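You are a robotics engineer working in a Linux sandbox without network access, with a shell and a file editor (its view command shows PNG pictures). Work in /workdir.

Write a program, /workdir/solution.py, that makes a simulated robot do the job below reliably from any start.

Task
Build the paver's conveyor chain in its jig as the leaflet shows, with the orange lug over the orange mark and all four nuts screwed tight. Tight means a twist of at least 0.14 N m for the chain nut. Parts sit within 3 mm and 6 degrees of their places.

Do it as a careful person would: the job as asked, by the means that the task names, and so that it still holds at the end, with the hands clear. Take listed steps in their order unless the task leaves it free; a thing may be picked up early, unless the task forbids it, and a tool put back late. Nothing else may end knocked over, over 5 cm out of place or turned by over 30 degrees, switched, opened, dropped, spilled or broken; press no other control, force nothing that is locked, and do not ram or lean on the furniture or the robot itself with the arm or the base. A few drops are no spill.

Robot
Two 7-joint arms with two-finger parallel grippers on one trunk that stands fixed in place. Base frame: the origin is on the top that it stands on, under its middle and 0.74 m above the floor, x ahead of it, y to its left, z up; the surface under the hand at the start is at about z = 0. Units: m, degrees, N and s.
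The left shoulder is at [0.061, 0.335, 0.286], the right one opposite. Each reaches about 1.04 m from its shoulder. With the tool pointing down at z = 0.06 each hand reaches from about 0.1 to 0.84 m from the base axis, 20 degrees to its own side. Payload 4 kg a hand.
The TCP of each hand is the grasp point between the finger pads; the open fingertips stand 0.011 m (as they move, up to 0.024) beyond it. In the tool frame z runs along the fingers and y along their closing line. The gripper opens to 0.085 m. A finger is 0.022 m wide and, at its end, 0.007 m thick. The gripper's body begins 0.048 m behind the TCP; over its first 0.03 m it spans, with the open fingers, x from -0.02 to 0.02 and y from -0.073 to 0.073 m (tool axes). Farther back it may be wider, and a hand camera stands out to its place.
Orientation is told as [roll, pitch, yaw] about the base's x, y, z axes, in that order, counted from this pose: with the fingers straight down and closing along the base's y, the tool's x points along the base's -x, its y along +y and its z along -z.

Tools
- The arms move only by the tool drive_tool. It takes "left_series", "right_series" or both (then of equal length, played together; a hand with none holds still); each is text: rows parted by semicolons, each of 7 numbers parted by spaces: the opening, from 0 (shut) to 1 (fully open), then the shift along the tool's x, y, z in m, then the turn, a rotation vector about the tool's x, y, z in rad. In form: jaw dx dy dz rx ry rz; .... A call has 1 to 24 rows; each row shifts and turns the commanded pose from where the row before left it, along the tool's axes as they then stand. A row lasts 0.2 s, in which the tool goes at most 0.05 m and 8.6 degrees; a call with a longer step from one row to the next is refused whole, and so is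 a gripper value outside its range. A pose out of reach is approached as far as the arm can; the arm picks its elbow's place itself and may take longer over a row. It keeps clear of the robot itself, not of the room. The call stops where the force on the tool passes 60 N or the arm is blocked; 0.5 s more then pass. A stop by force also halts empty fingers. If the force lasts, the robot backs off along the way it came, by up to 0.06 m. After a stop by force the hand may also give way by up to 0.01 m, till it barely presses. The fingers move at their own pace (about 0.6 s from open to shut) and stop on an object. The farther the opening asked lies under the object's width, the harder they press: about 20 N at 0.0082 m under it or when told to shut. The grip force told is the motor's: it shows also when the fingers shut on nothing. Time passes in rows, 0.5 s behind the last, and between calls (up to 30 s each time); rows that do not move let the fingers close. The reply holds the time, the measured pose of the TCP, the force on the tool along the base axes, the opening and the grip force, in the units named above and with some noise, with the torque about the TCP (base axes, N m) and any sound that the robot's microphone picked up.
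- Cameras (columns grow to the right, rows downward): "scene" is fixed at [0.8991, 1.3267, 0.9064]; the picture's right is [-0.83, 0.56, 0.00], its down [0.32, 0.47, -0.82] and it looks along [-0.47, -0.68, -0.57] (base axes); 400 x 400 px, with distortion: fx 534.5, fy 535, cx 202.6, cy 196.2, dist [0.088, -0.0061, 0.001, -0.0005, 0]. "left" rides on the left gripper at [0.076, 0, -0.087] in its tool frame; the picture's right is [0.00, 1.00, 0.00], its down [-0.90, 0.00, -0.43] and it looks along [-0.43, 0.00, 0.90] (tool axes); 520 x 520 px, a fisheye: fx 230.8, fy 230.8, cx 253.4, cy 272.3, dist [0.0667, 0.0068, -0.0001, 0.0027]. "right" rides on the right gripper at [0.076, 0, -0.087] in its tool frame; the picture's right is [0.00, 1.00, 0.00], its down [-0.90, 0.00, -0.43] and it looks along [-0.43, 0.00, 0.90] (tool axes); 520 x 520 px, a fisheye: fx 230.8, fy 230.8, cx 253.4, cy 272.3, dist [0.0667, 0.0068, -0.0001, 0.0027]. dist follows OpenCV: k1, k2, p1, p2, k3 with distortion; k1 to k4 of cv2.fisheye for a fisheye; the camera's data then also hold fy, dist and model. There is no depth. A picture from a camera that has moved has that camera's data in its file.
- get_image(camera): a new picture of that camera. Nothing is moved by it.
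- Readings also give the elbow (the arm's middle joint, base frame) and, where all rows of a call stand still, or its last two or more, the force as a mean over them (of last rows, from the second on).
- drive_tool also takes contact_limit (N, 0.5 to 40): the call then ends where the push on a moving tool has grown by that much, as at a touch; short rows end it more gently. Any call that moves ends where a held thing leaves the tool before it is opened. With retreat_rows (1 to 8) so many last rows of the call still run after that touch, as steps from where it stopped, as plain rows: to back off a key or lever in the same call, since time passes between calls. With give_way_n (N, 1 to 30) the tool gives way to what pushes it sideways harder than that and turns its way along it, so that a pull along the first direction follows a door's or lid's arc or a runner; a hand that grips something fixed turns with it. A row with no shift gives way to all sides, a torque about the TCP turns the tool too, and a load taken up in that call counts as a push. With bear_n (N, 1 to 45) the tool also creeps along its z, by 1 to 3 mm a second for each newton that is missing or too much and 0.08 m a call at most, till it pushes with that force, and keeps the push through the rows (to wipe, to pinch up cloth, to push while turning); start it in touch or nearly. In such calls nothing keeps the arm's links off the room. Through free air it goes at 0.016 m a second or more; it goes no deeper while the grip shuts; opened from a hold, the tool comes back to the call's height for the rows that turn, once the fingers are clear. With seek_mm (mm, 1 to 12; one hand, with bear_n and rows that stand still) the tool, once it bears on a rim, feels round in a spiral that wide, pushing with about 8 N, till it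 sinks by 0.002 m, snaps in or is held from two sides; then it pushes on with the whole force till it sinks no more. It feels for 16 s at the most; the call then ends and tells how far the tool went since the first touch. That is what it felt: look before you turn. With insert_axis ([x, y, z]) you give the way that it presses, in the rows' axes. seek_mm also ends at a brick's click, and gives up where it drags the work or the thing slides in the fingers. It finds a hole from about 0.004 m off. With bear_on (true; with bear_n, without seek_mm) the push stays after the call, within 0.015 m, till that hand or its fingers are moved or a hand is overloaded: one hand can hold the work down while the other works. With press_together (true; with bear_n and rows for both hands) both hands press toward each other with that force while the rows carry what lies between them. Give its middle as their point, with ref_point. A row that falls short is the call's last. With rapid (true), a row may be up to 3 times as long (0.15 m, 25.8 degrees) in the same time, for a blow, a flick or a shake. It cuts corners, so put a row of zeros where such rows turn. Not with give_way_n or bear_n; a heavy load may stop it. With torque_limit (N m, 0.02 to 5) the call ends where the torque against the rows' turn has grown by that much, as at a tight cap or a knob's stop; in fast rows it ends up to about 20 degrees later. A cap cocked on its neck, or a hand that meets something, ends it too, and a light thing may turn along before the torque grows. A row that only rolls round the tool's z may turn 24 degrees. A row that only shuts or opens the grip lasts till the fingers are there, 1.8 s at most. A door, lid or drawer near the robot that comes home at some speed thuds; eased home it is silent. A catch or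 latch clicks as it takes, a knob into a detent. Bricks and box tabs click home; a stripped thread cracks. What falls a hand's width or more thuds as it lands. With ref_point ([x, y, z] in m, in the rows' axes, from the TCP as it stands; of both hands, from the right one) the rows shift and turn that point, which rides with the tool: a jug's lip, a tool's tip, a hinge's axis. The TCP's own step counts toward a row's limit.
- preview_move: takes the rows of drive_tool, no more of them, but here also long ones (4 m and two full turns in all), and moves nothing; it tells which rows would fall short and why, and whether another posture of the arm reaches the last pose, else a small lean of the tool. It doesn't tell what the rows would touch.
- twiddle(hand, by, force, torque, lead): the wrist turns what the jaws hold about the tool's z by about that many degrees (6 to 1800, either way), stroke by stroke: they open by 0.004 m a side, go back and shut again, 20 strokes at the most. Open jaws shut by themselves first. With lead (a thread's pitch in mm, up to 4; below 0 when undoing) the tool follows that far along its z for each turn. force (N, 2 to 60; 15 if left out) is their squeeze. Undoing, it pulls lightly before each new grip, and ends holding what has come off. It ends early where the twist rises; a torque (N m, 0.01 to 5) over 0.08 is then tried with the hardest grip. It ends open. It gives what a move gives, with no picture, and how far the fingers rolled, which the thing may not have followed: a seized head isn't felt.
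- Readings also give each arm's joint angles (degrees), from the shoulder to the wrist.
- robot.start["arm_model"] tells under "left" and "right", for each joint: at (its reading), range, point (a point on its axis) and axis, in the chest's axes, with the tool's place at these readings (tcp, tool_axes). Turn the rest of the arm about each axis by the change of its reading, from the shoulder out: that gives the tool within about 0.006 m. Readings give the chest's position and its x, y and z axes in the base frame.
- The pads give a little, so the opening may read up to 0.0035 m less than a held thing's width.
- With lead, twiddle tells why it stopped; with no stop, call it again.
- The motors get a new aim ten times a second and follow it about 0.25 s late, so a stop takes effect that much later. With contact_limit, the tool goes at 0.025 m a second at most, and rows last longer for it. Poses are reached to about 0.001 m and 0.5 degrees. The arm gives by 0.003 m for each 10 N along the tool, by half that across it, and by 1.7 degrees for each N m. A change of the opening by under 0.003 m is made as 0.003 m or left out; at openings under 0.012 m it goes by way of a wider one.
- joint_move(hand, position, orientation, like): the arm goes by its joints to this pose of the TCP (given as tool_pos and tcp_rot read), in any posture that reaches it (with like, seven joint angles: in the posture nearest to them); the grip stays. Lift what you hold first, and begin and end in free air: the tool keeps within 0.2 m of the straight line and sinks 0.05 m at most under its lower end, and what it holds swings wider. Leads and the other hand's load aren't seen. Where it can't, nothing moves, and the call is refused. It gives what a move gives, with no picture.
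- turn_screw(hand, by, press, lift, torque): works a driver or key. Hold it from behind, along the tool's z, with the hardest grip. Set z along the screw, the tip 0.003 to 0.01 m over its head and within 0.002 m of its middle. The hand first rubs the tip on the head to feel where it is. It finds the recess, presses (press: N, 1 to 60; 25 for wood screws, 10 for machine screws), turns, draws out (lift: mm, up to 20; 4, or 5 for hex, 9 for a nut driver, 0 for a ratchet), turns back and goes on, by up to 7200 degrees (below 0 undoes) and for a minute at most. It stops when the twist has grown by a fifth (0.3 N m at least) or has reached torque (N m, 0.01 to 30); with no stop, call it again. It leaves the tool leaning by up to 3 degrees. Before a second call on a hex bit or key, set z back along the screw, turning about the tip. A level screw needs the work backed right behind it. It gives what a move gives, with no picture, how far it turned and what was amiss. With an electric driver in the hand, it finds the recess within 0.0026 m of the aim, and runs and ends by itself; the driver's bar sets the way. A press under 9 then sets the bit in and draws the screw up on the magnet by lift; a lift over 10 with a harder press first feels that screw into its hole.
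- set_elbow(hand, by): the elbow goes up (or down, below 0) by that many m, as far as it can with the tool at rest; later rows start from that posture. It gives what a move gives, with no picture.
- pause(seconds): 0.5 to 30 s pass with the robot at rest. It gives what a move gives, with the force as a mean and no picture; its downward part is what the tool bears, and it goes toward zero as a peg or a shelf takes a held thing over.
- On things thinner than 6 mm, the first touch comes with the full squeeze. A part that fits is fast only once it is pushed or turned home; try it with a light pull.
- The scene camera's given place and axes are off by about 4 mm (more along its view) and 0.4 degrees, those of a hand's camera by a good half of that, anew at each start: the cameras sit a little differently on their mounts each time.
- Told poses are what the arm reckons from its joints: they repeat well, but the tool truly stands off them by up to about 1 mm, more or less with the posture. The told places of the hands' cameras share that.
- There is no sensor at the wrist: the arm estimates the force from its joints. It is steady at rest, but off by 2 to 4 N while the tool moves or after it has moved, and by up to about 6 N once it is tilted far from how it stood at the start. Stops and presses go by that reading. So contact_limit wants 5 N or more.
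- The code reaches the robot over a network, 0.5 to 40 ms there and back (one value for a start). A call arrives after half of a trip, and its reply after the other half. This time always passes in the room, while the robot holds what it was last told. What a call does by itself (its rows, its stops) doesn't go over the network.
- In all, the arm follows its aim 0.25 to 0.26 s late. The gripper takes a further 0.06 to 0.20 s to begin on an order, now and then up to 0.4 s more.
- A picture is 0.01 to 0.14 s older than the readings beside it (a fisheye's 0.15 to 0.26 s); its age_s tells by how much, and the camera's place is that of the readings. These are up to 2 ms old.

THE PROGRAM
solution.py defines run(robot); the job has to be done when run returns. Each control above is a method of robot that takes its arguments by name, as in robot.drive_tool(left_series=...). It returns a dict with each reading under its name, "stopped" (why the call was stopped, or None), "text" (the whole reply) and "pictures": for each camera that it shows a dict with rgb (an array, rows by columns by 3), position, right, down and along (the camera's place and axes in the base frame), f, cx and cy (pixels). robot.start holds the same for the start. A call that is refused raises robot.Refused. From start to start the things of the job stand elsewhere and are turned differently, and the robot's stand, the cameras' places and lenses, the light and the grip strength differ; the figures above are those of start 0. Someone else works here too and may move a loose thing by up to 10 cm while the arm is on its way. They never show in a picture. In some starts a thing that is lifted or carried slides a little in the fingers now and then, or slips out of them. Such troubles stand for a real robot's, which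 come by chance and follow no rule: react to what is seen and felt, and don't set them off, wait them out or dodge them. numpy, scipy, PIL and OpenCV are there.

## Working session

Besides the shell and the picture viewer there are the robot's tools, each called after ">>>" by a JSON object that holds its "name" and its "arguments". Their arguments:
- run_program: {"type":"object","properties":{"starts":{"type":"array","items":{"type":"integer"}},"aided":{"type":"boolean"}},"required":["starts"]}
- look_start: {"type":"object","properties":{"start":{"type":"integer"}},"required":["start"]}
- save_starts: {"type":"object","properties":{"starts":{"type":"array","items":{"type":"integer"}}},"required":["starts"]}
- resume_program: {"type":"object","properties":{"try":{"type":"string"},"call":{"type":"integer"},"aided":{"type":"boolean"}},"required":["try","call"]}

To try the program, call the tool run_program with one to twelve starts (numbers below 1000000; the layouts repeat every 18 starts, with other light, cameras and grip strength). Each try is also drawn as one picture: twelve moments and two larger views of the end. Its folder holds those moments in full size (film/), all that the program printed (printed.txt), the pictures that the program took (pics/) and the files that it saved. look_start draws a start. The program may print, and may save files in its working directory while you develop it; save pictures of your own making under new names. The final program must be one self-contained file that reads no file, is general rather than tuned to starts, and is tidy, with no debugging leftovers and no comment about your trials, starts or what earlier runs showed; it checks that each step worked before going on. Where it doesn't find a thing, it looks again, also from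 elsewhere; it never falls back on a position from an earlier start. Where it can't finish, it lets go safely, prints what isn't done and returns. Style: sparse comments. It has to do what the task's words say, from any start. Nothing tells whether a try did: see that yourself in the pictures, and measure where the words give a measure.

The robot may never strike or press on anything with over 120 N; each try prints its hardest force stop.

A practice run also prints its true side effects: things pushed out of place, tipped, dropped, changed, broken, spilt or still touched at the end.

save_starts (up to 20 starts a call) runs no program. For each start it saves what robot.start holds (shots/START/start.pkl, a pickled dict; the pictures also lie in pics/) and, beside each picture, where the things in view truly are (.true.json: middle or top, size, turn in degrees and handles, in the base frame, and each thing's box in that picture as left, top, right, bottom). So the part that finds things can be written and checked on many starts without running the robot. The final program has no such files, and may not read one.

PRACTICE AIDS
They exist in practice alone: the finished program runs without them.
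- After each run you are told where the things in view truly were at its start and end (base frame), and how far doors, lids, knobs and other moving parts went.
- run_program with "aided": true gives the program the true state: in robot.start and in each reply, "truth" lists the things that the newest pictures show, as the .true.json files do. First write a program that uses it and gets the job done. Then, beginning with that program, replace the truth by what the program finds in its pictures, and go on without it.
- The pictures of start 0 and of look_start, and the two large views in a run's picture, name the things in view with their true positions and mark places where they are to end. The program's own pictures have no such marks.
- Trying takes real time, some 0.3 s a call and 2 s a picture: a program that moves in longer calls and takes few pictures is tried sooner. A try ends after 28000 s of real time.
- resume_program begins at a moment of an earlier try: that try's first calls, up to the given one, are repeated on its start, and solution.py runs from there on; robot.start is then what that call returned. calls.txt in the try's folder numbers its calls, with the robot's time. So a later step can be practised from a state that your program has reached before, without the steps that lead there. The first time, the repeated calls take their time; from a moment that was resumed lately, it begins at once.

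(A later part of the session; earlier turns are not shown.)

```bash
cd /workdir && wc -l src/*.py dev/*.py && cat src/10_geom.py src/15_parts.py
```

```text
   181 src/10_geom.py
    44 src/15_parts.py
   280 src/20_vision.py
   247 src/25_find.py
   150 src/27_stray.py
   250 src/30_arm.py
   163 src/40_plan.py
   536 src/50_job.py
    45 dev/base0.py
   135 dev/dbg.py
    16 dev/e1.py
    32 dev/e2.py
    31 dev/e3.py
    27 dev/e4.py
    32 dev/e5.py
    13 dev/kin0.py
     1 dev/stress.py
    20 dev/t_seek.py
    13 dev/x1.py
    24 dev/x2.py
  2240 total
"""Builds the paver's conveyor chain in its jig.

The hand cameras are calibrated on the jig. Parts are found and measured by fitting their
known shapes to picture edges, on the bench, in the fingers and after each is fitted.
Lengths are in m; angles are in degrees unless they are joint angles or rotation vectors.
"""
import functools
import itertools
from typing import NamedTuple

import cv2
import numpy as np
from scipy.spatial.transform import Rotation

UP = np.array([0.0, 0.0, 1.0])
TOOL_DOWN = np.diag([-1.0, 1.0, -1.0])


class Trouble(Exception):
    """A step did not work and may be tried again."""


# ---------------------------------------------------------------- geometry

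def turn(vector):
    return cv2.Rodrigues(np.asarray(vector, float))[0]


def turn_vector(matrix):
    return Rotation.from_matrix(matrix).as_rotvec()


def about(axis, degrees):
    return turn(np.eye(3)["xyz".index(axis)] * np.radians(degrees))


def swing(source, target):
    """The least turn that takes one unit vector to another, as a rotation vector."""
    axis = np.cross(source, target)
    sine = np.linalg.norm(axis)
    return axis * np.arctan2(sine, source @ target) / max(sine, 1e-9)


def norm(vectors):
    return np.linalg.norm(vectors, axis=-1)


def wrap(degrees, period=360):
    return (degrees + period / 2) % period - period / 2


class Pose:
    def __init__(self, p=(0, 0, 0), R=np.eye(3)):
        self.p, self.R = np.array(p, float), np.array(R, float)

    def __matmul__(self, other):
        return Pose(self(other.p), self.R @ other.R)

    def __call__(self, points):
        return np.asarray(points) @ self.R.T + self.p

    def local(self, points):
        return (np.asarray(points) - self.p) @ self.R

    def inverse(self):
        return Pose(-self.p @ self.R, self.R.T)

    def shifted(self, shift):
        return Pose(self.p + shift, self.R)

    def nudged(self, step):
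        """Shifted by step[:3] and turned about its origin by step[3:], in its own axes."""
        return self @ Pose(step[:3], turn(step[3:]))

    @property
    def yaw(self):
        return np.degrees(np.arctan2(self.R[1, 0], self.R[0, 0]))

    @property
    def heading(self):
        """Level axes whose y runs along this pose's y."""
        return about("z", np.degrees(np.arctan2(-self.R[0, 1], self.R[1, 1])))

    @property
    def tilt(self):
        return np.degrees(np.arccos(np.clip(self.R[2, 2], -1, 1)))


def level(x, y, z=0.0, yaw=0.0):
    return Pose((x, y, z), about("z", yaw))


def pointing_down(yaw, pitch=0.0):
    return about("z", yaw) @ TOOL_DOWN @ about("y", pitch)


class Solid:
    """A convex polygon grown by a radius and drawn out from z0 to z1, with bores (x, y, r)."""

    def __init__(self, corners, radius, z0, z1, bores=(), bevel=0.0):
        self.corners = np.array(corners, float).reshape(-1, 2)
        self.sides = np.roll(self.corners, -1, axis=0) - self.corners
        self.radius, self.z0, self.z1 = radius, z0, z1
        self.bores, self.bevel = bores, bevel
        self.low = np.append(self.corners.min(0) - radius, z0)
        self.high = np.append(self.corners.max(0) + radius, z1)

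    def distance(self, points):
        offset = points[..., None, :2] - self.corners
        along = (offset * self.sides).sum(-1) / np.maximum((self.sides ** 2).sum(-1), 1e-12)
        flat = norm(offset - np.clip(along, 0, 1)[..., None] * self.sides).min(-1)
        if len(self.corners) > 2:
            left = self.sides[:, 0] * offset[..., 1] - self.sides[:, 1] * offset[..., 0]
            flat = np.where((left > 0).all(-1), -flat, flat)
        flat = flat - self.radius
        for x, y, r in self.bores:
            flat = np.maximum(flat, r - norm(points[..., :2] - (x, y)))
        tall = np.maximum(self.z0 - points[..., 2], points[..., 2] - self.z1)
        outside = np.hypot(np.maximum(flat, 0), np.maximum(tall, 0))
        return outside + np.minimum(np.maximum(flat, tall), 0)


def block(x0, x1, y0, y1, z0, z1, radius=0.0):
    x0, x1, y0, y1 = x0 + radius, x1 - radius, y0 + radius, y1 - radius
    return Solid([(x0, y0), (x1, y0), (x1, y1), (x0, y1)], radius, z0, z1)


class Body:
    def __init__(self, solids, pose=Pose()):
        self.solids, self.pose = solids, pose
        self.extent = max(norm(np.maximum(-solid.low, solid.high)) for solid in solids)

    def distance(self, points):
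        points = self.pose.local(points)
        return np.min([solid.distance(points) for solid in self.solids], axis=0)


def rod(a, b, radius):
    a, b = np.array(a, float), np.array(b, float)
    length = norm(b - a)
    return Body([Solid((0, 0), radius, 0, length)], Pose(a, turn(swing(UP, (b - a) / length))))


def gaps(balls, bodies, enough=0.03):
    """The least gap, up to what is enough, from each set of balls (x, y, z, radius) to each body."""
    flat = balls.reshape(-1, 4)
    found = np.full((*balls.shape[:-2], len(bodies)), enough)
    low, high = (flat[:, :3] - flat[:, 3:]).min(0), (flat[:, :3] + flat[:, 3:]).max(0)
    for index, body in enumerate(bodies):
        if norm(body.pose.p - np.clip(body.pose.p, low, high)) > body.extent + enough:
            continue
        local = body.pose.local(flat[:, :3])
        gap = np.full(len(flat), enough)
        for solid in body.solids:
            reach = flat[:, 3:] + enough
            near = ((local > solid.low - reach) & (local < solid.high + reach)).all(-1)
            if near.any():
                gap[near] = np.minimum(gap[near], solid.distance(local[near]) - flat[near, 3])
        found[..., index] = gap.reshape(balls.shape[:-1]).min(-1)
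    return found


def clearance(balls, bodies):
    return gaps(balls, bodies).min(-1, initial=1.0)


def stack(poses):
    return Pose([pose.p for pose in poses], [pose.R for pose in poses])


def sized(centres, radii):
    return np.concatenate([centres, np.broadcast_to(radii, centres.shape[:-1])[..., None]], -1)


def carried(pose, balls):
    """The balls as a pose, or each of a stack of poses, carries them."""
    return sized(balls[:, :3] @ np.swapaxes(pose.R, -1, -2) + pose.p[..., None, :], balls[:, 3])


def lowest(balls):
    return (balls[..., 2] - balls[..., 3]).min(-1)

# ---------------------------------------------------------------- the parts

PITCH, PLATE = 0.064, 0.006
HOLES = [(-PITCH / 2, 0), (PITCH / 2, 0)]
BASE_TOP, DECK_TOP, RACK_TOP = 0.01, 0.016, 0.013
NUT_SEAT, THREAD_LENGTH, LEAD = 0.06, 0.0104, 0.00175


def plate(bore=None):
    return Solid(HOLES, 0.018, 0, PLATE, [(x, y, bore) for x, y in HOLES] if bore else [])


SHAPES = {
    "pin link": [plate()] + [Solid(hole, 0.006, PLATE, 0.064, bevel=0.0013) for hole in HOLES],
    "bushed link": [plate(0.0067)] + [Solid(hole, 0.01, PLATE, 0.038, [(*hole, 0.0067)], 0.0008)
                                      for hole in HOLES],
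    "roller": [Solid((0, 0), 0.016, 0, 0.025, [(0, 0, 0.0108)], 0.0008)],
    "inner bar": [plate(0.0108)],
    "outer bar": [plate(0.007)],
    "lug bar": [plate(0.007), Solid([(-0.016, 0.013), (0.016, 0.013), (0, 0.031)], 0.009, 0, PLATE,
                                    [(0, 0.029, 0.005)])],
    "nut": [Solid([(0.01097 * np.cos(a), 0.01097 * np.sin(a)) for a in np.arange(6) * np.pi / 3],
                  0, 0, 0.011, [(0, 0, 0.0065)], 0.001)],
}
COUNTS = {"pin link": 2, "bushed link": 3, "roller": 6, "inner bar": 3, "outer bar": 1, "lug bar": 1, "nut": 4}
SYMMETRY = {**dict.fromkeys(SHAPES, 180), "roller": 1, "lug bar": 360, "nut": 60}
MARK = block(0.0335, 0.094, 0.033, 0.0445, BASE_TOP, BASE_TOP)
POSTS = [Solid((side * 2.5 * PITCH, 0), 0.006, DECK_TOP, 0.052, bevel=0.001) for side in (-1, 1)]
JIG = [block(-0.21, 0.21, -0.05, 0.05, 0, BASE_TOP, 0.008), MARK, *POSTS,
       block(-0.1855, 0.1855, -0.028, 0.028, BASE_TOP, DECK_TOP),
       *[block(x - 0.0524, x + 0.0524, -0.0203, 0.0203, DECK_TOP, DECK_TOP) for x in (-PITCH, PITCH)]]
DECK = [block(-0.1855, 0.1855, -0.028, 0.028, 0, DECK_TOP - 0.0005), *POSTS]
PAGE = block(-0.215, 0.215, -0.297, 0, -0.0005, 0)
LEAFLET = [block(-0.223, 0.223, -0.25, 0.006, 0, 0.305)]
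RIMS = {"pin link": [DECK_TOP], "bushed link": [0.074, 0.052], "roller": [0.054], "inner bar": [0.054],
        "outer bar": [0.074], "lug bar": [0.074], "nut": [0.074]}
RECIPE = [
    *[("pin link", u, BASE_TOP) for u in (1, -1)],
    *[("bushed link", u, DECK_TOP) for u in (0, 2, -2)],
    *[("roller", u, DECK_TOP + PLATE) for u in (2.5, 1.5, 0.5, -0.5, -1.5, -2.5)],
    *[("inner bar", u, 0.047) for u in (2, 0, -2)],
    ("outer bar", -1, 0.054), ("lug bar", 1, 0.054),
    *[("nut", u, NUT_SEAT) for u in (1.5, 0.5, -0.5, -1.5)]]
```

```bash
cd /workdir && cat src/20_vision.py
```

```text
# ---------------------------------------------------------------- seeing

BLUR = 0.7


class View:
    """One picture with its camera; a hand camera also knows where its own fingers are."""

    def __init__(self, picture, tool=None, opening=None, mount_error=np.zeros(6)):
        axes = np.array([picture["right"], picture["down"], picture["along"]], float).T
        self.told = Pose(picture["position"], turn(turn_vector(axes)))
        self.camera = self.told.nudged(mount_error)
        self.focal = np.array([picture["f"], picture.get("fy", picture["f"])], float)
        self.centre = np.array([picture["cx"], picture["cy"]], float)
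        self.dist, self.fisheye = picture["dist"], picture.get("model") == "fisheye"
        self.tool = tool
        rgb = np.asarray(picture["rgb"], np.float32)
        self.size = np.array(rgb.shape[1::-1])
        self.frame, self.fingers = self.masks(rgb, opening)
        self.open = self.frame & (1 - cv2.dilate(self.fingers, np.ones((5, 5), np.uint8)))
        self.rgb = rgb / np.median(rgb[self.open > 0].mean(-1))
        red, green, blue = np.moveaxis(self.rgb, -1, 0)
        self.tones = np.dstack([(red + green + blue) / 3, 0.8 * (red - blue), green - (red + blue) / 2])

    def masks(self, rgb, opening):
        frame, fingers = np.ones(rgb.shape[:2], np.uint8), np.zeros(rgb.shape[:2], np.uint8)
        if self.fisheye:
            lit = np.argwhere(cv2.blur(rgb.max(-1), (5, 5)) > 14)[:, ::-1]
            frame[:] = 0
            cv2.fillConvexPoly(frame, cv2.convexHull(lit.astype(np.int32)), 1)
        frame = cv2.erode(frame, np.ones((13, 13), np.uint8), borderValue=0)
        if self.tool is not None:
            for box in gripper_boxes(opening):
                grid = np.array(list(itertools.product(*[np.linspace(*span, 4) for span in box])))
                hull = cv2.convexHull(self.project(self.tool(grid)).astype(np.int32))
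                cv2.fillConvexPoly(fingers, hull, 1)
        return frame, fingers

    def project(self, points):
        x, y, z = np.moveaxis(self.camera.local(points), -1, 0)
        k = self.dist
        if self.fisheye:
            radius = np.hypot(x, y) + 1e-12
            angle = np.minimum(np.arctan2(radius, z), 1.6)
            s = angle ** 2
            scale = angle * (1 + s * (k[0] + s * (k[1] + s * (k[2] + s * k[3])))) / radius
        else:
            z = np.maximum(z, 1e-3)
            s = np.minimum((x ** 2 + y ** 2) / z ** 2, 1.0)
            scale = (1 + s * (k[0] + s * k[1])) / z
        return self.centre + self.focal * np.stack([x * scale, y * scale], -1)

    @staticmethod
    def pick(image, pixels, method=cv2.INTER_LINEAR):
        pixels = np.asarray(pixels, np.float32)
        flat = pixels if pixels.ndim == 3 else pixels[:, None]
        values = cv2.remap(image, flat[..., 0], flat[..., 1], method)
        return values if pixels.ndim == 3 else values[:, 0]

    def shows(self, points):
        pixels = self.project(points)
        shown = self.pick(self.frame, pixels, cv2.INTER_NEAREST) > 0
        if self.tool is not None:
            behind = self.tool.local(points)[..., 0] < 0.02
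            shown &= ~(behind & (self.pick(self.fingers, pixels, cv2.INTER_NEAREST) > 0))
        return shown

    def quality(self, points):
        """Greater for points that are seen from near by and from above."""
        sight = self.camera.p - points
        return sight[..., 2] ** 2 / norm(sight) ** 5

    def colours(self, points):
        return self.pick(self.rgb, self.project(points))


def gripper_boxes(opening):
    """Boxes in the tool frame that cover the gripper as its camera sees it."""
    tip, half = fingertip(opening), opening / 2
    finger = [((-0.012, 0.012), (half - 0.001, half + 0.009), (tip - 0.04, tip + 0.0015)),
              ((-0.012, 0.012), (half, half + 0.016), (tip - 0.04, tip - 0.015)),
              ((-0.018, 0.021), (half - 0.001, half + 0.034), (tip - 0.06, tip - 0.036)),
              ((-0.018, 0.021), (0.7 * half, 0.075), (-0.07, tip - 0.055)),
              ((-0.018, 0.024), (0.0, 0.08), (-0.11, -0.05))]
    return finger + [(x, (-y[1], -y[0]), z) for x, y, z in finger]


def arc(centre, radius, first, last, spacing):
    count = max(int(round(radius * (last - first) / spacing)), 0)
    angles = first + (np.arange(count) + 0.5) * (last - first) / max(count, 1)
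    outward = np.column_stack([np.cos(angles), np.sin(angles)])
    return centre + radius * outward, outward


def rims(solid, spacing):
    """Points and outward normals round a solid's outline and its bores."""
    if len(solid.corners) == 1:
        pieces = [arc(solid.corners[0], solid.radius, 0, 2 * np.pi, spacing)]
    else:
        facing = np.arctan2(-solid.sides[:, 0], solid.sides[:, 1])
        pieces = []
        for corner, side, before, angle in zip(solid.corners, solid.sides, np.roll(facing, 1), facing):
            pieces.append(arc(corner, solid.radius, before, before + (angle - before) % (2 * np.pi), spacing))
            count = max(int(norm(side) / spacing), 1)
            outward = np.tile([np.cos(angle), np.sin(angle)], (count, 1))
            along = (np.arange(count)[:, None] + 0.5) / count
            pieces.append((corner + along * side + solid.radius * outward, outward))
    for x, y, r in solid.bores:
        points, outward = arc((x, y), r, 0, 2 * np.pi, spacing)
        pieces.append((points, -outward))
    return [np.vstack(column) for column in zip(*pieces)]


def contours(solid, eye, spacing):
    """A solid's edges and flanks from an eye: point, direction, half the bevel, and a point just outside."""
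    def edge(flat, outward, z, along, inward, bevel=0.0):
        point, outward = np.insert(flat, 2, z, axis=1), np.insert(outward, 2, 0, axis=1)
        half = bevel / 2 * (inward * UP + outward)
        return np.stack(np.broadcast_arrays(point + half - bevel * outward, along, half,
                                            point + half + (3e-4 - bevel / 2) * outward + 3e-4 * inward * UP), 1)

    flat, outward = rims(solid, spacing)
    along = np.insert(outward[:, ::-1] * (-1, 1), 2, 0, axis=1)
    if solid.z0 == solid.z1:
        return edge(flat, 0 * outward, solid.z0, along, 3)
    pieces = [edge(flat, outward, solid.z1, along, -1, solid.bevel),
              edge(flat, outward, solid.z0, along, 1, solid.bevel * (solid.z0 == 0))]
    sight = eye[:2] - solid.corners[0]
    if len(solid.corners) == 1 and norm(sight) > 2 * solid.radius:
        spread = np.arccos(solid.radius / norm(sight))
        heights = np.arange(solid.z0 + 0.003, solid.z1 - 0.002, 1.5 * spacing)
        for angle in np.arctan2(sight[1], sight[0]) + np.array([-spread, spread]):
            outward = np.tile([np.cos(angle), np.sin(angle)], (len(heights), 1))
            pieces.append(edge(solid.corners[0] + solid.radius * outward, outward, heights, UP, 0))
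    return np.vstack(pieces)


def unhidden(points, eye, bodies):
    sight = (eye - points) / norm(eye - points)[:, None]
    steps = np.concatenate([[0, 0.001, 0.002, 0.004], np.arange(0.007, 0.13, 0.004)])
    rays = points[:, None] + steps[:, None] * sight[:, None]
    low, high = rays.min((0, 1)), rays.max((0, 1))
    clear = np.ones(len(points), bool)
    for body in bodies:
        if norm(body.pose.p - np.clip(body.pose.p, low, high)) > body.extent:
            continue
        samples = body.pose.local(rays)
        for solid in body.solids:
            near = ((samples > solid.low) & (samples < solid.high)).all(-1)
            if near.any():
                clear[np.nonzero(near)[0][solid.distance(samples[near]) < -1e-4]] = False
    return clear


def all_contours(body, eye, spacing):
    edges = np.vstack([contours(solid, body.pose.local(eye), spacing) for solid in body.solids])
    return placed(body.pose, edges[:, :3]), body.pose(edges[:, 3])


def placed(pose, edges):
    return edges @ pose.R.T + np.outer((1, 0, 0), pose.p)


def visible_edges(view, body, others=(), spacing=0.002, near=None):
    """The body's edges that the view can show."""
    edges, outside = all_contours(body, view.camera.p, spacing)
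    seen = view.shows(edges[:, 0])
    if near is not None:
        seen &= norm(edges[:, 0, :2] - near[:2]) < 0.14
    if seen.any():
        seen[seen] = unhidden(outside[seen], view.camera.p, [body, *others])
    return edges[seen]


def edge_strength(view, pixels, normals, offsets):
    """Contrast across the normals at each offset (px) along them."""
    def tones(shift):
        return view.pick(view.tones, pixels[:, None] + (offsets + shift)[:, None] * normals[:, None])
    before, after = tones(-0.8), tones(0.8)
    return norm(after - before) / (0.5 + (before[..., 0] + after[..., 0]) / 4)


def across(view, points, along):
    pixels = view.project(points)
    tangent = view.project(points + 1e-4 * along) - pixels
    return pixels, tangent[..., ::-1] * (-1, 1) / (norm(tangent)[..., None] + 1e-9)


def match_edges(view, edges, window):
    """For each edge point: the offset (px) of a picture edge, its weight, and px per m of shift.

    Either side of a bevel may show as the edge, so the offset is taken from the nearer one.
    """
    points, along, half = edges.transpose(1, 0, 2)
    pixels, normals = across(view, points, along)
    slopes = 1e4 * np.column_stack([((view.project(points + 1e-4 * axis) - pixels) * normals).sum(-1)
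                                    for axis in np.eye(3)])
    sides = abs((slopes * half).sum(-1))
    offsets = np.arange(-window - 2, window + 2.1, 0.5)
    strength = edge_strength(view, pixels, normals, offsets)
    left, middle, right = strength[:, :-2], strength[:, 1:-1], strength[:, 2:]
    away = (abs(offsets[1:-1]) - sides[:, None]) / window
    merit = np.sqrt(middle) * np.exp(-0.5 * away ** 2) * ((middle >= left) & (middle > right) & (away <= 1))
    best = np.arange(len(points)), merit.argmax(1)
    bend = np.minimum(left[best] - 2 * middle[best] + right[best], -1e-6)
    offset = offsets[best[1] + 1] + np.clip(0.25 * (left[best] - right[best]) / bend, -0.25, 0.25)
    weight = np.clip((middle[best] - 0.04) / 0.12, 0, 1) * (merit[best] > 0)
    return offset - sides * np.tanh(offset * sides / BLUR ** 2), weight, slopes


def leverage(pose, points, slopes):
    """How each edge offset changes with a nudge of the pose that carries the points."""
    slopes = slopes @ pose.R
    return np.hstack([slopes, np.cross(pose.local(points), slopes)])


def robust_step(jacobian, offsets, weights, scale, spread, so_far):
    """Least squares that discounts outliers and keeps so_far + step within about the spread."""
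    step, prior = np.zeros(len(spread)), 1 / np.asarray(spread, float) ** 2
    for softness in (3, 1.5, 1, 1):
        w = weights / (1 + ((offsets - jacobian @ step) / (softness * scale)) ** 2) ** 2
        step = np.linalg.solve(jacobian.T @ (w[:, None] * jacobian) + np.diag(prior),
                               jacobian.T @ (w * offsets) - prior * so_far)
    return step


def fit(views, body, freedom, others=(), riders=(), axes=np.eye(3), windows=(4, 2.5, 1.5, 1.5), near=None):
    """Moves a body onto the picture edges; returns its pose and the share of its edges found.

    freedom holds the spread allowed for shifts along and turns about the axes. The others
    only hide edges; the riders move with the body. With near, only edges round that point count.
    """
    pose, so_far = body.pose, np.zeros(6)
    spread = np.maximum(freedom, 1e-7)
    for index, window in enumerate(windows):
        if index == 0 or (index == len(windows) - 2 and not riders):
            group = [Body(body.solids, pose), *riders]
            seen = [(view, visible_edges(view, member, [other for other in (*group, *others) if other is not member],
                                         near=near)) for view, member in itertools.product(views, group)]
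            seen = [(view, placed(pose.inverse(), edges)) for view, edges in seen if len(edges) > 8]
            if not seen:
                return pose, 0.0
        found = [(pose(edges[:, 0]), *match_edges(view, placed(pose, edges), window)) for view, edges in seen]
        points, offsets, weights, slopes = (np.concatenate(column) for column in zip(*found))
        jacobian = leverage(Pose(pose.p, axes), points, slopes)
        step = robust_step(jacobian, offsets, weights, 0.5 * window, spread, so_far)
        pose, so_far = Pose(pose.p + axes @ step[:3], turn(axes @ step[3:]) @ pose.R), so_far + step
    return pose, float(np.mean(weights * (np.abs(offsets - jacobian @ step) < 1.0)))


def best_fit(views, body, freedom, others, reach, spins=(0,)):
    """The fit from the body's place, unless one that begins on a ring round it is clearly better."""
    def best(shifts):
        starts = [Pose(body.pose.p + shift, about("z", spin) @ body.pose.R) for shift in shifts for spin in spins]
        return max((fit(views, Body(body.solids, start), freedom, others, windows=(2.5, 1.5, 1.5))
                    for start in starts), key=lambda found: found[1])

    near, far = best([0]), best([reach * about("z", angle)[:, 0] for angle in range(0, 360, 60)])
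    return far if far[1] > near[1] + 0.12 else near


def calibrate(views, body):
    """Finds the camera's mounting error and the body's place on the bench from several views."""
    pose, mount, moved = body.pose, np.zeros(6), np.zeros(6)
    spread = [0.01] * 3 + [0.02] * 3 + [0.05, 0.05, 1e-7, 1e-7, 1e-7, 0.1]
    for window in (10, 8, 5, 3, 2, 1.5, 1.5):
        found = []
        for view in views:
            edges = visible_edges(view, Body(body.solids, pose), spacing=0.004)
            offsets, weights, slopes = match_edges(view, edges, window)
            jacobian = [-leverage(view.camera, edges[:, 0], slopes), leverage(pose, edges[:, 0], slopes)]
            found.append((np.hstack(jacobian), offsets, weights))
        jacobian, offsets, weights = (np.concatenate(column) for column in zip(*found))
        step = robust_step(jacobian, offsets, weights, 0.5 * window, spread, np.append(mount, moved))
        mount, moved, pose = mount + step[:6], moved + step[6:], pose.nudged(step[6:])
        for view in views:
            view.camera = view.told.nudged(mount)
    return mount, pose, float(np.mean(weights * (np.abs(offsets) < 1.0)))
```

```bash
cd /workdir && cat src/50_job.py
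```

```text
# ---------------------------------------------------------------- the job

# Places of the hands as wrist distance and heading from the shoulder, TCP height and tool yaw.
PARKS = {"left": [(0.36, 70, 0.3, 150), (0.45, 60, 0.25, 180), (0.45, 75, 0.25, 90)],
         "right": [(0.26, -10, 0.5, 300), (0.27, 0, 0.48, 220), (0.27, 10, 0.45, 120)]}
SURVEY = {"left": [(0.27, -25, 0.22, 90), (0.26, -72, 0.22, 110), (0.48, -62, 0.22, 150), (0.43, -18, 0.22, 180),
                   (0.54, 8, 0.22, 180), (0.47, 33, 0.22, 180), (0.27, 40, 0.22, 120)],
          "right": [(0.44, 80, 0.22, 90), (0.27, 66, 0.22, 140), (0.27, 45, 0.22, 180)]}
BACK_WALL = block(-1, 1, -1, -0.39, 0, 0.43)
BEHIND_JIG = block(-1, 1, -1, -0.125, 0, 0.28)


class Workplace:
    """What is known of the bench, and how the hands get about and look at it."""

    def __init__(self, robot):
        self.robot = robot
        self.hands = [Hand(robot, "right"), Hand(robot, "left")]
        self.busy = list(self.hands)
        self.jig = self.leaflet = None
        self.furniture, self.rack, self.loose, self.mounted = [], [], [], []

    def room(self):
        return self.furniture + self.rack + self.loose + self.mounted

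    def missing(self):
        counts = {kind: count - sum(part.kind == kind for part in self.loose + self.mounted)
                  for kind, count in COUNTS.items()}
        return {kind: count for kind, count in counts.items() if count > 0}

    def other(self, hand):
        return self.hands[hand is self.hands[0]]

    def cross(self, hand, goal, then=()):
        return hand.travel(goal, self.room(), TRUNK + self.other(hand).bodies(), then)

    def park(self, hand):
        if any(self.cross(hand, hand.linkage.from_polar(*place)) for place in PARKS[hand.name]):
            self.busy.remove(hand)

    def go(self, hand, goal, then=()):
        """Parks the other hand and brings this one to the goal; False if there is no way."""
        if self.other(hand) in self.busy:
            self.park(self.other(hand))
        if hand not in self.busy:
            self.busy.append(hand)
        return self.cross(hand, goal, then)

    def look(self, hand):
        hand.drive([hand.aim])
        picture = self.robot.get_image(camera=hand.name)["pictures"][hand.name]
        return View(picture, hand.pose, hand.width, hand.mount_error)

    def tour(self, hand, poses):
        return [self.look(hand) for pose in poses if self.go(hand, pose)]

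    def learn(self):
        self.spot_jig()
        views = []
        for hand in self.hands:
            views += self.calibrate_on_jig(hand)
            views += self.tour(hand, [hand.linkage.from_polar(*place) for place in SURVEY[hand.name]])
        self.loose = self.search(views, self.missing())
        bars = [part.pose.p for part in self.loose if part.pose.p[2] > RACK_TOP / 2]
        if bars:
            u, v, _ = self.jig.local(bars).T
            self.rack = [Body([block(u.min() - 0.045, u.max() + 0.045, np.median(v) - 0.034,
                                     np.median(v) + 0.034, 0, RACK_TOP)], self.jig)]

    def spot_jig(self):
        pictures = self.robot.start["pictures"]
        views = [View(pictures["scene"])] + [View(pictures[hand.name], hand.pose, hand.width) for hand in self.hands]
        self.jig = find_jig(views)
        for yaw in (90, 180, 270):
            if self.jig is None:
                hand = self.hands[1]
                views += self.tour(hand, [hand.linkage.from_polar(0.3, -20, 0.4, yaw)])
                self.jig = find_jig(views)
        if self.jig is None:
            raise Trouble("the jig is not to be seen")
        self.furniture = [Body([BEHIND_JIG, BACK_WALL], self.jig)]

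    def calibrate_on_jig(self, hand):
        views = []
        for height in (0.12, 0.15, 0.18):
            poses = []
            for u, yaw in ((0.05, 65), (0.05, 155), (-0.07, 245), (-0.07, 335)):
                pose = Pose(self.jig((u, 0, height)), pointing_down(self.jig.yaw + yaw))
                relative = hand.linkage.polar(pose)[3]
                poses.append(Pose(pose.p, about("z", np.clip(relative, 20, 340) - relative) @ pose.R))
            views += self.tour(hand, sorted(poses, key=lambda pose: -hand.linkage.polar(pose)[3]))
            if len(views) < 3:
                continue
            hand.mount_error, jig, support = calibrate(views, Body(JIG, find_jig(views) or self.jig))
            if support > 0.5:
                self.jig, self.leaflet = jig, find_leaflet(views, jig) or self.leaflet
                self.furniture = [Body(JIG, jig), Body([BACK_WALL], jig), self.leaflet or Body([BEHIND_JIG], jig)]
                if self.leaflet or height > 0.16:
                    return views
        raise Trouble("the jig does not look as it should")

    def search(self, views, wanted):
        eyes = np.array([view.camera.p for view in views])
        reach = 0.05 + 0.7 * eyes[:, 2].max()
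        known = TRUNK + self.furniture + self.loose + self.mounted
        return Search(views, eyes.min(0) - reach, eyes.max(0) + reach).parts(wanted, known)

    def measure_loose(self, view, part):
        """Fits a loose part to the view; False if it is not there."""
        others = [Body(DECK, self.jig)] + [other for other in self.loose + self.mounted if other is not part]
        if len(visible_edges(view, part, others)) < 0.4 * len(features(part.kind)[0][1]):
            return True
        pose, support = fit([view], part, ON_BENCH, others, windows=(6, 3, 1.5, 1.5))
        if support < 0.6 or norm(pose.p - part.pose.p) > 0.001:
            again = best_fit([view], part, ON_BENCH, others, 0.003, spins=part.spins())
            pose, support = again if again[1] > support else (pose, support)
        if support > 0.38:
            part.pose = pose
        return support > 0.38

    def review(self, view, focus):
        """Measures the loose parts round a point afresh, and forgets those that have gone."""
        self.loose = [part for part in self.loose
                      if norm((part.pose.p - focus)[:2]) > 0.13 or self.measure_loose(view, part)]

    def look_round(self, point, yaws):
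        """Views of a point on the bench from several sides."""
        def ease(hand):
            return abs(hand.linkage.distance(point) - 0.42) + 0.1 * (hand not in self.busy)

        views = []
        for hand in sorted(self.hands, key=ease):
            ahead = hand.linkage.polar(hand.aim)[3] < 180
            for yaw in (yaws if ahead else yaws[::-1]) if len(views) < 3 else ():
                for back, height in ((0, 0.15), (0.05, 0.17), (0.1, 0.2), (0.16, 0.22)):
                    spot = point + back * self.jig.R[:, 1] * np.sign(0.05 - self.jig.local(point)[1])
                    distance, heading, *_ = hand.linkage.polar(Pose(spot, TOOL_DOWN))
                    hand.opening = FULL_OPENING
                    found = self.tour(hand, [hand.linkage.from_polar(np.clip(distance, 0.265, 0.66), heading, height, yaw)])
                    views += found
                    if found:
                        break
        return views

    def hunt(self, kind, point, hints):
        """Looks for the missing parts of a kind round a point, then all over the bench."""
        tiles = self.jig([(u, v, 0) for u in (-0.4, -0.16, 0.08, 0.32, 0.52) for v in (-0.07, 0.18)])
        tiles = [point, *sorted(tiles, key=lambda tile: norm(tile - point))]
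        for yaws, tile in itertools.product(((70, 180, 290), (30, 130, 240)), tiles):
            views = self.look_round(tile, yaws)
            if len(views) < 2:
                continue
            self.review(max(views, key=lambda view: view.quality(tile * (1, 1, 0))), tile)
            for lost, count in self.missing().items():
                for _ in range(count):
                    poses = [part.pose for part in self.search(views, {lost: 2})] + hints * (lost == kind)
                    search = StraySearch(views, self.jig, self.loose + self.mounted, self.leaflet)
                    self.loose += filter(None, [search.find(lost, tile, 0.2, poses)])
            if kind not in self.missing():
                return True
        return False

    def landings(self, part):
        """Free places for the part, each with the cost of taking it from there with the arm nearest the jig."""
        fitter = min(self.hands, key=lambda hand: hand.linkage.distance(self.jig.p))
        spots = self.jig([(u, v, 0) for u in np.arange(-0.35, 0.43, 0.02) for v in np.arange(-0.15, 0.21, 0.02)])
        spots = spots[abs(fitter.linkage.distance(spots) - 0.44) < 0.16]
        bodies = TRUNK + [body for body in self.room() if body is not part]
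        room = clearance(sized(spots + 0.005 * UP, rim_balls(part.kind)[:, 0].max() + 0.012)[:, None], bodies)
        chosen = []
        for index in np.argsort(0.02 * norm(spots - self.jig.p) - room):
            if room[index] > 0 and all(norm(spots[index] - spot) > 0.06 for spot in chosen):
                chosen.append(spots[index])
        poses = [level(*spot[:2], 0, yaw) for spot in chosen[:24] for yaw in ANY_YAW]
        if not poses:
            return []
        pinch = PINCHES[part.kind][0]
        grasps = [variant @ tool for pose in poses for variant in alike(part.kind, pose) for tool, _ in pinch.tools((0,))]
        costs = station_costs(fitter, grasps, pinch, bodies).reshape(len(poses), -1).min(1)
        return [(pose, cost) for pose, cost in zip(poses, costs) if cost < 2]

    def jig_in(self, view, focus, held=()):
        pose, support = fit([view], Body(JIG, self.jig), (0.003, 0.003, 0.002, 0, 0, 0.005), [*held, *self.loose],
                            self.mounted, near=focus)
        if support < 0.3:
            raise Trouble("the jig is not seen well")
        return pose

    def nearby(self, focus, held=()):
        """The fitted parts round a point, each with the bodies that may hide it."""
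        return [(part, [Body(DECK, self.jig), *held, *[other for other in self.mounted if other is not part]])
                for part in self.mounted if norm((part.pose.p - focus)[:2]) < 0.1]

    def track_chain(self, view, focus, held=()):
        """Brings the jig and the parts on it into line with the picture."""
        pose = self.jig_in(view, focus, held)
        shift, self.jig = pose @ self.jig.inverse(), pose
        for part in self.mounted:
            part.pose = shift @ part.pose
        for part, others in self.nearby(focus, held):
            spin = 0 if part.kind == "roller" else 0.003
            found, support = fit([view], part, (2e-4, 2e-4, 0, 0, 0, spin), others, windows=(2.5, 1.5, 1.5))
            if support > 0.3:
                part.pose = found

    def inspect(self, focus, new=()):
        """Measures the chain round a point afresh from several sides, and returns the views."""
        views = self.look_round(focus, (70, 180, 290))
        for view in views:
            view.camera = self.jig @ self.jig_in(view, focus, new).inverse() @ view.camera
        for part, others in self.nearby(focus, new):
            found, support = best_fit(views, part, part.play(), others, 0.0015)
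            if support > 0.3:
                part.pose = found
        return views

    def seat(self, kind, u, z):
        """Where a part belongs, going by the pins and bushes as they stand."""
        nominal = self.jig @ level(u * PITCH, 0, z)
        if kind == "pin link":
            return nominal
        carrier = "bushed link" if kind in ("roller", "inner bar") else "pin link"
        pegs = [part.pose((*hole, 0)) for part in self.mounted if part.kind == carrier for hole in HOLES]
        pegs = np.array(pegs + [self.jig((*post.corners[0], 0)) for post in POSTS if carrier == "pin link"])
        holes = nominal([(0, 0, 0)] if kind in ("roller", "nut") else [(*hole, 0) for hole in HOLES])
        mates = np.array([pegs[norm((pegs - hole)[:, :2]).argmin()] for hole in holes])
        along = mates[-1] - mates[0] if len(mates) > 1 else nominal.R[:, 0]
        return level(*mates.mean(0)[:2], nominal.p[2], np.degrees(np.arctan2(along[1], along[0])))


def sits(kind, pose, seat):
    off = seat.inverse() @ pose
    turned = kind not in ("roller", "nut") and abs(wrap(off.yaw, SYMMETRY[kind])) > 4
    return norm(off.p[:2]) < 0.0028 and abs(off.p[2]) < 0.0022 and off.tilt < 4 and not turned


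def require(why, what):
    if why:
        raise Trouble(f"{what} was stopped ({why})")


class Job(Workplace):
    def __init__(self, robot):
        super().__init__(robot)
        self.plan = self.held = self.last_seen = None
        self.tightened = False

    # ---- taking and leaving parts

    def choose(self, kind, seat):
        """The best plan for a part of this kind. Whatever lies in the way is taken first."""
        def best(plans):
            return cheapest(plan._replace(cost=plan.cost + 0.5 * (plan.hand not in self.busy))
                            for plan in plans if plan)

        def in_the_way(part):
            outline = self.jig.local(carried(part.pose, rim_balls(part.kind))[:, :3]) * (1, 1, 0)
            return JIG[0].distance(outline + BASE_TOP / 2 * UP).min() < (0.01 if part.kind == kind else -0.004)

        parts = list(filter(in_the_way, self.loose)) or [part for part in self.loose if part.kind == kind]
        pairs, bodies = list(itertools.product(self.hands, parts)), TRUNK + self.room()
        plan = best(fitting_plan(hand, part, seat, bodies) for hand, part in pairs if part.kind == kind)
        if plan is None or (plan.cost > STAGING_COST + 1 and not plan.part.staged):
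            plan = best([plan] + [staging_plan(hand, part, self.landings(part), bodies) for hand, part in pairs])
        plan = plan or best(dragging_plan(hand, part, bodies, self.loose) for hand, part in pairs)
        if plan is None:
            self.last_seen = parts[0].pose.p
            self.loose.remove(parts[0])
            raise Trouble(f"the {parts[0].kind} can't be taken as it seems to lie")
        return plan

    def approach(self, hand, goal):
        """Brings the hand over a pose to which it can then be lowered."""
        if self.go(hand, hand.hover(goal), then=[goal]):
            return True
        hand.shunned.append(goal)
        return False

    def fetch(self, plan):
        hand, part, pinch = plan.hand, plan.part, plan.pinch
        part.pose, self.last_seen, hand.opening = plan.source, plan.source.p, pinch.opening
        if not self.approach(hand, plan.source @ plan.tool):
            raise Trouble(f"there is no way to the {part.kind}")
        view = self.look(hand)
        self.review(view, part.pose.p)
        if self.missing():
            self.loose += [found for found in self.search([view], self.missing()) if self.measure_loose(view, found)]
        if part not in self.loose or norm(part.pose.p - plan.source.p) > 0.008:
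            raise Trouble(f"the {part.kind} has moved")
        grasp = part.pose @ plan.tool
        if station_costs(hand, [grasp], pinch, TRUNK + self.room())[0] == np.inf:
            raise Trouble(f"something is in the way of the {part.kind}")
        self.loose.remove(part)
        hand.shunned.append(grasp)
        why = hand.lower(grasp, limit=10)
        require(hand.pose.p[2] > grasp.p[2] + 0.002 and why, f"reaching for the {part.kind}")
        if why:
            hand.drive([hand.aim.shifted(0.0015 * UP)])
        hand.jaws(0)
        self.plan, self.held = plan, hand.pose.inverse() @ part.pose
        self.held.p[1] = plan.tool.inverse().p[1]
        hand.load = carried(self.held, rim_balls(part.kind)[::2])
        self.check_grip()
        hand.shunned.pop()
        self.lift()

    def drag(self, plan):
        hand, part = plan.hand, plan.part
        hand.opening, self.last_seen = 0, part.pose.p + plan.target.p
        if not self.approach(hand, plan.tool):
            raise Trouble(f"there is no way to the {part.kind}")
        self.loose.remove(part)
        hand.shunned.append(plan.tool)
        if hand.lower(plan.tool.shifted(-0.008 * UP), [0.008, 0.004], limit=6):
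            hand.drive([hand.aim.shifted(k / 8 * plan.target.p) for k in range(9)], bear_n=9)

    def lift(self, threaded=True):
        """Lifts the held part: off a pin it is undone or drawn by feel."""
        hand, part = self.plan.hand, self.plan.part
        pose = hand.pose @ self.held
        on_chain = pose.p[2] < 0.075 and (abs(self.jig.local(pose.p)[:2]) < (0.2, 0.02)).all()
        if threaded and on_chain and part.kind == "nut" and pose.p[2] > 0.056 and pose.tilt < 15:
            for _ in range(5):
                if hand.twiddle(-1, 0.5)[1] or hand.pose(self.held.p)[2] > 0.076:
                    break
            hand.jaws(0)
        require(hand.rise(**({"contact_limit": 25} if on_chain else {})), f"lifting the {part.kind}")
        self.check_grip()

    def holding(self):
        hand = self.plan.hand
        return hand.opening == 0 and abs(hand.width - self.plan.pinch.width) < 0.004

    def check_grip(self):
        if not self.holding():
            raise Trouble(f"the {self.plan.part.kind} is not in the fingers")

    def release(self):
        plan, self.plan = self.plan, None
        self.last_seen = plan.hand.pose.p
        plan.hand.jaws(max(plan.pinch.opening, plan.hand.width + 0.008))
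        plan.hand.load = plan.hand.load[:0]
        require(plan.hand.rise(), "drawing the hand back")

    def put_down(self):
        """Stands the held part on a free spot, or lowers it where it is if there is no way to one."""
        hand, part = self.plan.hand, self.plan.part
        landings, goal = self.landings(part), None
        for _ in range(6 if landings else 0):
            plan = with_landing(self.plan._replace(tool=self.held.inverse()), landings, TRUNK + self.room())
            if plan.cost < np.inf and self.approach(hand, plan.target @ plan.tool):
                goal = plan.target @ plan.tool
                break
        hand.lower((goal or hand.aim.shifted(-lowest(hand.shape(hand.aim)) * UP)).shifted(-0.0005 * UP), limit=8)
        kept = self.holding()
        self.release()
        if goal and kept and plan.target.tilt < 30:
            part.pose = Pose(plan.target.p * (1, 1, 0), turn(swing(plan.target.R[:, 2], UP)) @ plan.target.R)
            part.staged = True
            self.loose.append(part)

    # ---- fitting parts

    def sight(self, attempt):
        """Carries the part to where the camera sees both it and its place."""
        hand, goal = self.plan.hand, self.plan.target @ self.held.inverse()
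        hover = hand.hover(goal)
        for (ahead, aside), side in itertools.product(((0.045, 0.03), (0.02, 0.04), (0, 0.05), (0, 0)), (1, -1)):
            offset = hover.heading @ (ahead, aside * side * (-1) ** attempt, 0)
            if self.go(hand, hover.shifted(offset), then=[hover, goal]):
                return self.look(hand)
        hand.shunned.append(goal)
        raise Trouble("there is no way to the jig")

    def measure_held(self, view):
        """Finds the part in the fingers: as it was taken, unless it has clearly slid or swung."""
        self.check_grip()
        part, axes = self.plan.part, view.tool.heading
        nut, spin = part.kind == "nut", {"roller": 0, "pin link": 0.1, "nut": 0.1}.get(part.kind, 0.02)
        freedom = (0.003, 0.001, 0, 0, 0, spin) if nut else (0.003, 0.001, 0.0005, 0.005, 0.02, spin)
        part.pose, support = fit([view], Part(part.kind, view.tool @ self.held), freedom,
                                 axes=axes, windows=(8, 4, 2, 1.5, 1.5))
        least = support + 0.1
        pivot = view.tool @ Pose((fingertip(self.plan.pinch.width) - 0.004) * UP)
        for x, z, pitch in itertools.product((-0.005, 0.005), (0, 0.005), () if nut else (-20, -7, 7, 20)):
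            start = pivot @ Pose((x, 0, z), about("y", pitch)) @ pivot.inverse() @ view.tool @ self.held
            pose, found = fit([view], Part(part.kind, start), (0.01, 0.001, 0.005, 0.005, 0.3, spin),
                              axes=axes, windows=(12, 8, 4, 2, 1.5, 1.5))
            if found > least:
                part.pose, support, least = pose, found, found
        if support < 0.3:
            raise Trouble(f"the {part.kind} is not seen in the fingers")
        self.held = view.tool.inverse() @ part.pose
        self.plan.hand.load = carried(self.held, rim_balls(part.kind)[::2])

    def mount(self, kind, u, z):
        plan, hand, part = self.plan, self.plan.hand, self.plan.part
        for attempt in range(2):
            view = self.sight(attempt)
            self.measure_held(view)
            self.track_chain(view, plan.target.p, [part])
            seat = self.seat(kind, u, z)
            spin = part.pose.yaw - seat.yaw
            seat = seat @ level(0, 0, 0, spin if kind in ("roller", "nut") else 180 * round(spin / 180))
            goal = seat @ self.held.inverse()
            slanted = kind == "nut" and goal.tilt < 175
            if slanted or station_costs(hand, [goal], plan.pinch, TRUNK + self.room())[0] == np.inf:
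                raise Trouble(f"the {kind} can't be fitted as it is held")
            if self.screw(hand, goal) if kind == "nut" else self.slide(hand, goal, np.array(RIMS[kind]) - z):
                self.release()
                return self.confirm(hand, Part(kind, seat), u, z)
            self.check_grip()
            self.lift(threaded=False)
        hand.shunned.append(goal)
        self.put_down()
        self.inspect(seat.p)
        raise Trouble(f"the {kind} does not go on")

    def slide(self, hand, goal, rims):
        """Lowers the part over its pins or into its pocket; False if it meets their rims."""
        if hand.lower(goal, rims) and self.holding():
            if hand.pose.p[2] - goal.p[2] > rims[-1] - 0.0035:
                return False
            if hand.pose.p[2] - goal.p[2] > 0.002:
                hand.drive(straight(hand.aim, Pose(hand.aim.p * (1, 1, 0) + goal.p * UP, hand.aim.R)),
                           contact_limit=15, give_way_n=3)
        return True

    def screw(self, hand, goal):
        """Starts the nut on its thread and runs it down; False if it misses the pin."""
        hand.lower(goal.shifted(0.006 * UP), [0.008, 0.004], limit=6)
        (*axis, bottom), left = hand.pose(self.held.p), THREAD_LENGTH
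        if not (-0.003 < bottom - NUT_SEAT - THREAD_LENGTH < 0.001 and self.holding()):
            return False
        for _ in range(6):
            turns, why = hand.twiddle(1, 0.25)
            left -= LEAD * turns
            if why:
                self.tightened = "twist" in why and left < 0.001
                break
            height = np.clip(hand.pose.p[2] - goal.p[2], 0.001, max(left, 0) + 0.002)
            hand.drive(straight(hand.aim, Pose((*axis, goal.p[2] + height), hand.pose.heading @ TOOL_DOWN)))
        return True

    def confirm(self, hand, part, u, z):
        """Looks at the part that was let go, and from all sides at a link or where there is doubt."""
        view = self.look(hand)
        self.track_chain(view, part.pose.p, [part])
        if "link" in part.kind or not self.seated([view], part, u, z):
            if not self.seated(self.inspect(part.pose.p, [part]), part, u, z):
                raise Trouble(f"the {part.kind} is not seen in its place")
        self.loose.append(part)

    def seated(self, views, part, u, z):
        seat, others = self.seat(part.kind, u, z), [Body(DECK, self.jig), *self.mounted]
        part.pose = level(*seat.p, part.pose.yaw)
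        part.pose, support = best_fit(views, part, part.play(), others, 0.0015, spins=part.spins())
        free, better = fit(views, part, part.play() + (0, 0, 0.004, 0.05, 0.05, 0), others,
                           windows=(6, 4, 2.5, 1.5, 1.5))
        return support > 0.4 and sits(part.kind, free if better > support + 0.1 else part.pose, seat)

    # ---- the whole job

    def free_hands(self):
        if self.plan is not None:
            if self.holding() and not self.plan.hand.rise(contact_limit=25):
                self.put_down()
            else:
                self.release()
        for hand in self.busy:
            hand.rise()

    def adopt(self, kind, seat):
        """Counts a part that sits in this place as fitted."""
        for part in self.loose:
            if part.kind == kind and sits(kind, part.pose, seat) and (self.tightened or kind != "nut"):
                self.loose.remove(part)
                self.mounted.append(Part(kind, level(*part.pose.p[:2], seat.p[2], part.pose.yaw)))
                return True
        return False

    def step(self, kind, u, z):
        self.tightened = False
        for _ in range(40):
            try:
                self.free_hands()
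                seat = self.seat(kind, u, z)
                if self.adopt(kind, seat):
                    return
                if kind in self.missing():
                    if self.hunt(kind, self.last_seen, [seat]):
                        continue
                    break
                self.tightened = False
                plan = self.choose(kind, seat)
                if plan.pinch is FINGERTIPS:
                    self.drag(plan)
                elif plan.target is None:
                    self.fetch(plan)
                    self.put_down()
                else:
                    self.fetch(plan)
                    self.mount(kind, u, z)
            except (Trouble, self.robot.Refused) as trouble:
                print(f"Trying again: {trouble}.")
        raise Trouble(f"a {kind} is not to be found" if kind in self.missing() else f"the {kind} would not go on")

    def build(self):
        self.learn()
        self.last_seen = self.jig.p
        for step in RECIPE:
            self.step(*step)

    def finish(self):
        """Lets go of whatever is held and takes the hands away."""
        for _ in range(3):
            try:
                self.free_hands()
                for hand in self.busy[:] if self.jig else []:
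                    self.park(hand)
                return
            except (Trouble, self.robot.Refused) as trouble:
                print(f"Trying again: {trouble}.")


def run(robot):
    job = Job(robot)
    try:
        job.build()
        print("The chain is built and its nuts are tight.")
    except (Trouble, robot.Refused) as trouble:
        left = ", ".join(kind for kind, _, _ in RECIPE[len(job.mounted):])
        print(f"Not done: {trouble}. Still to be fitted: {left}.")
    job.finish()
```

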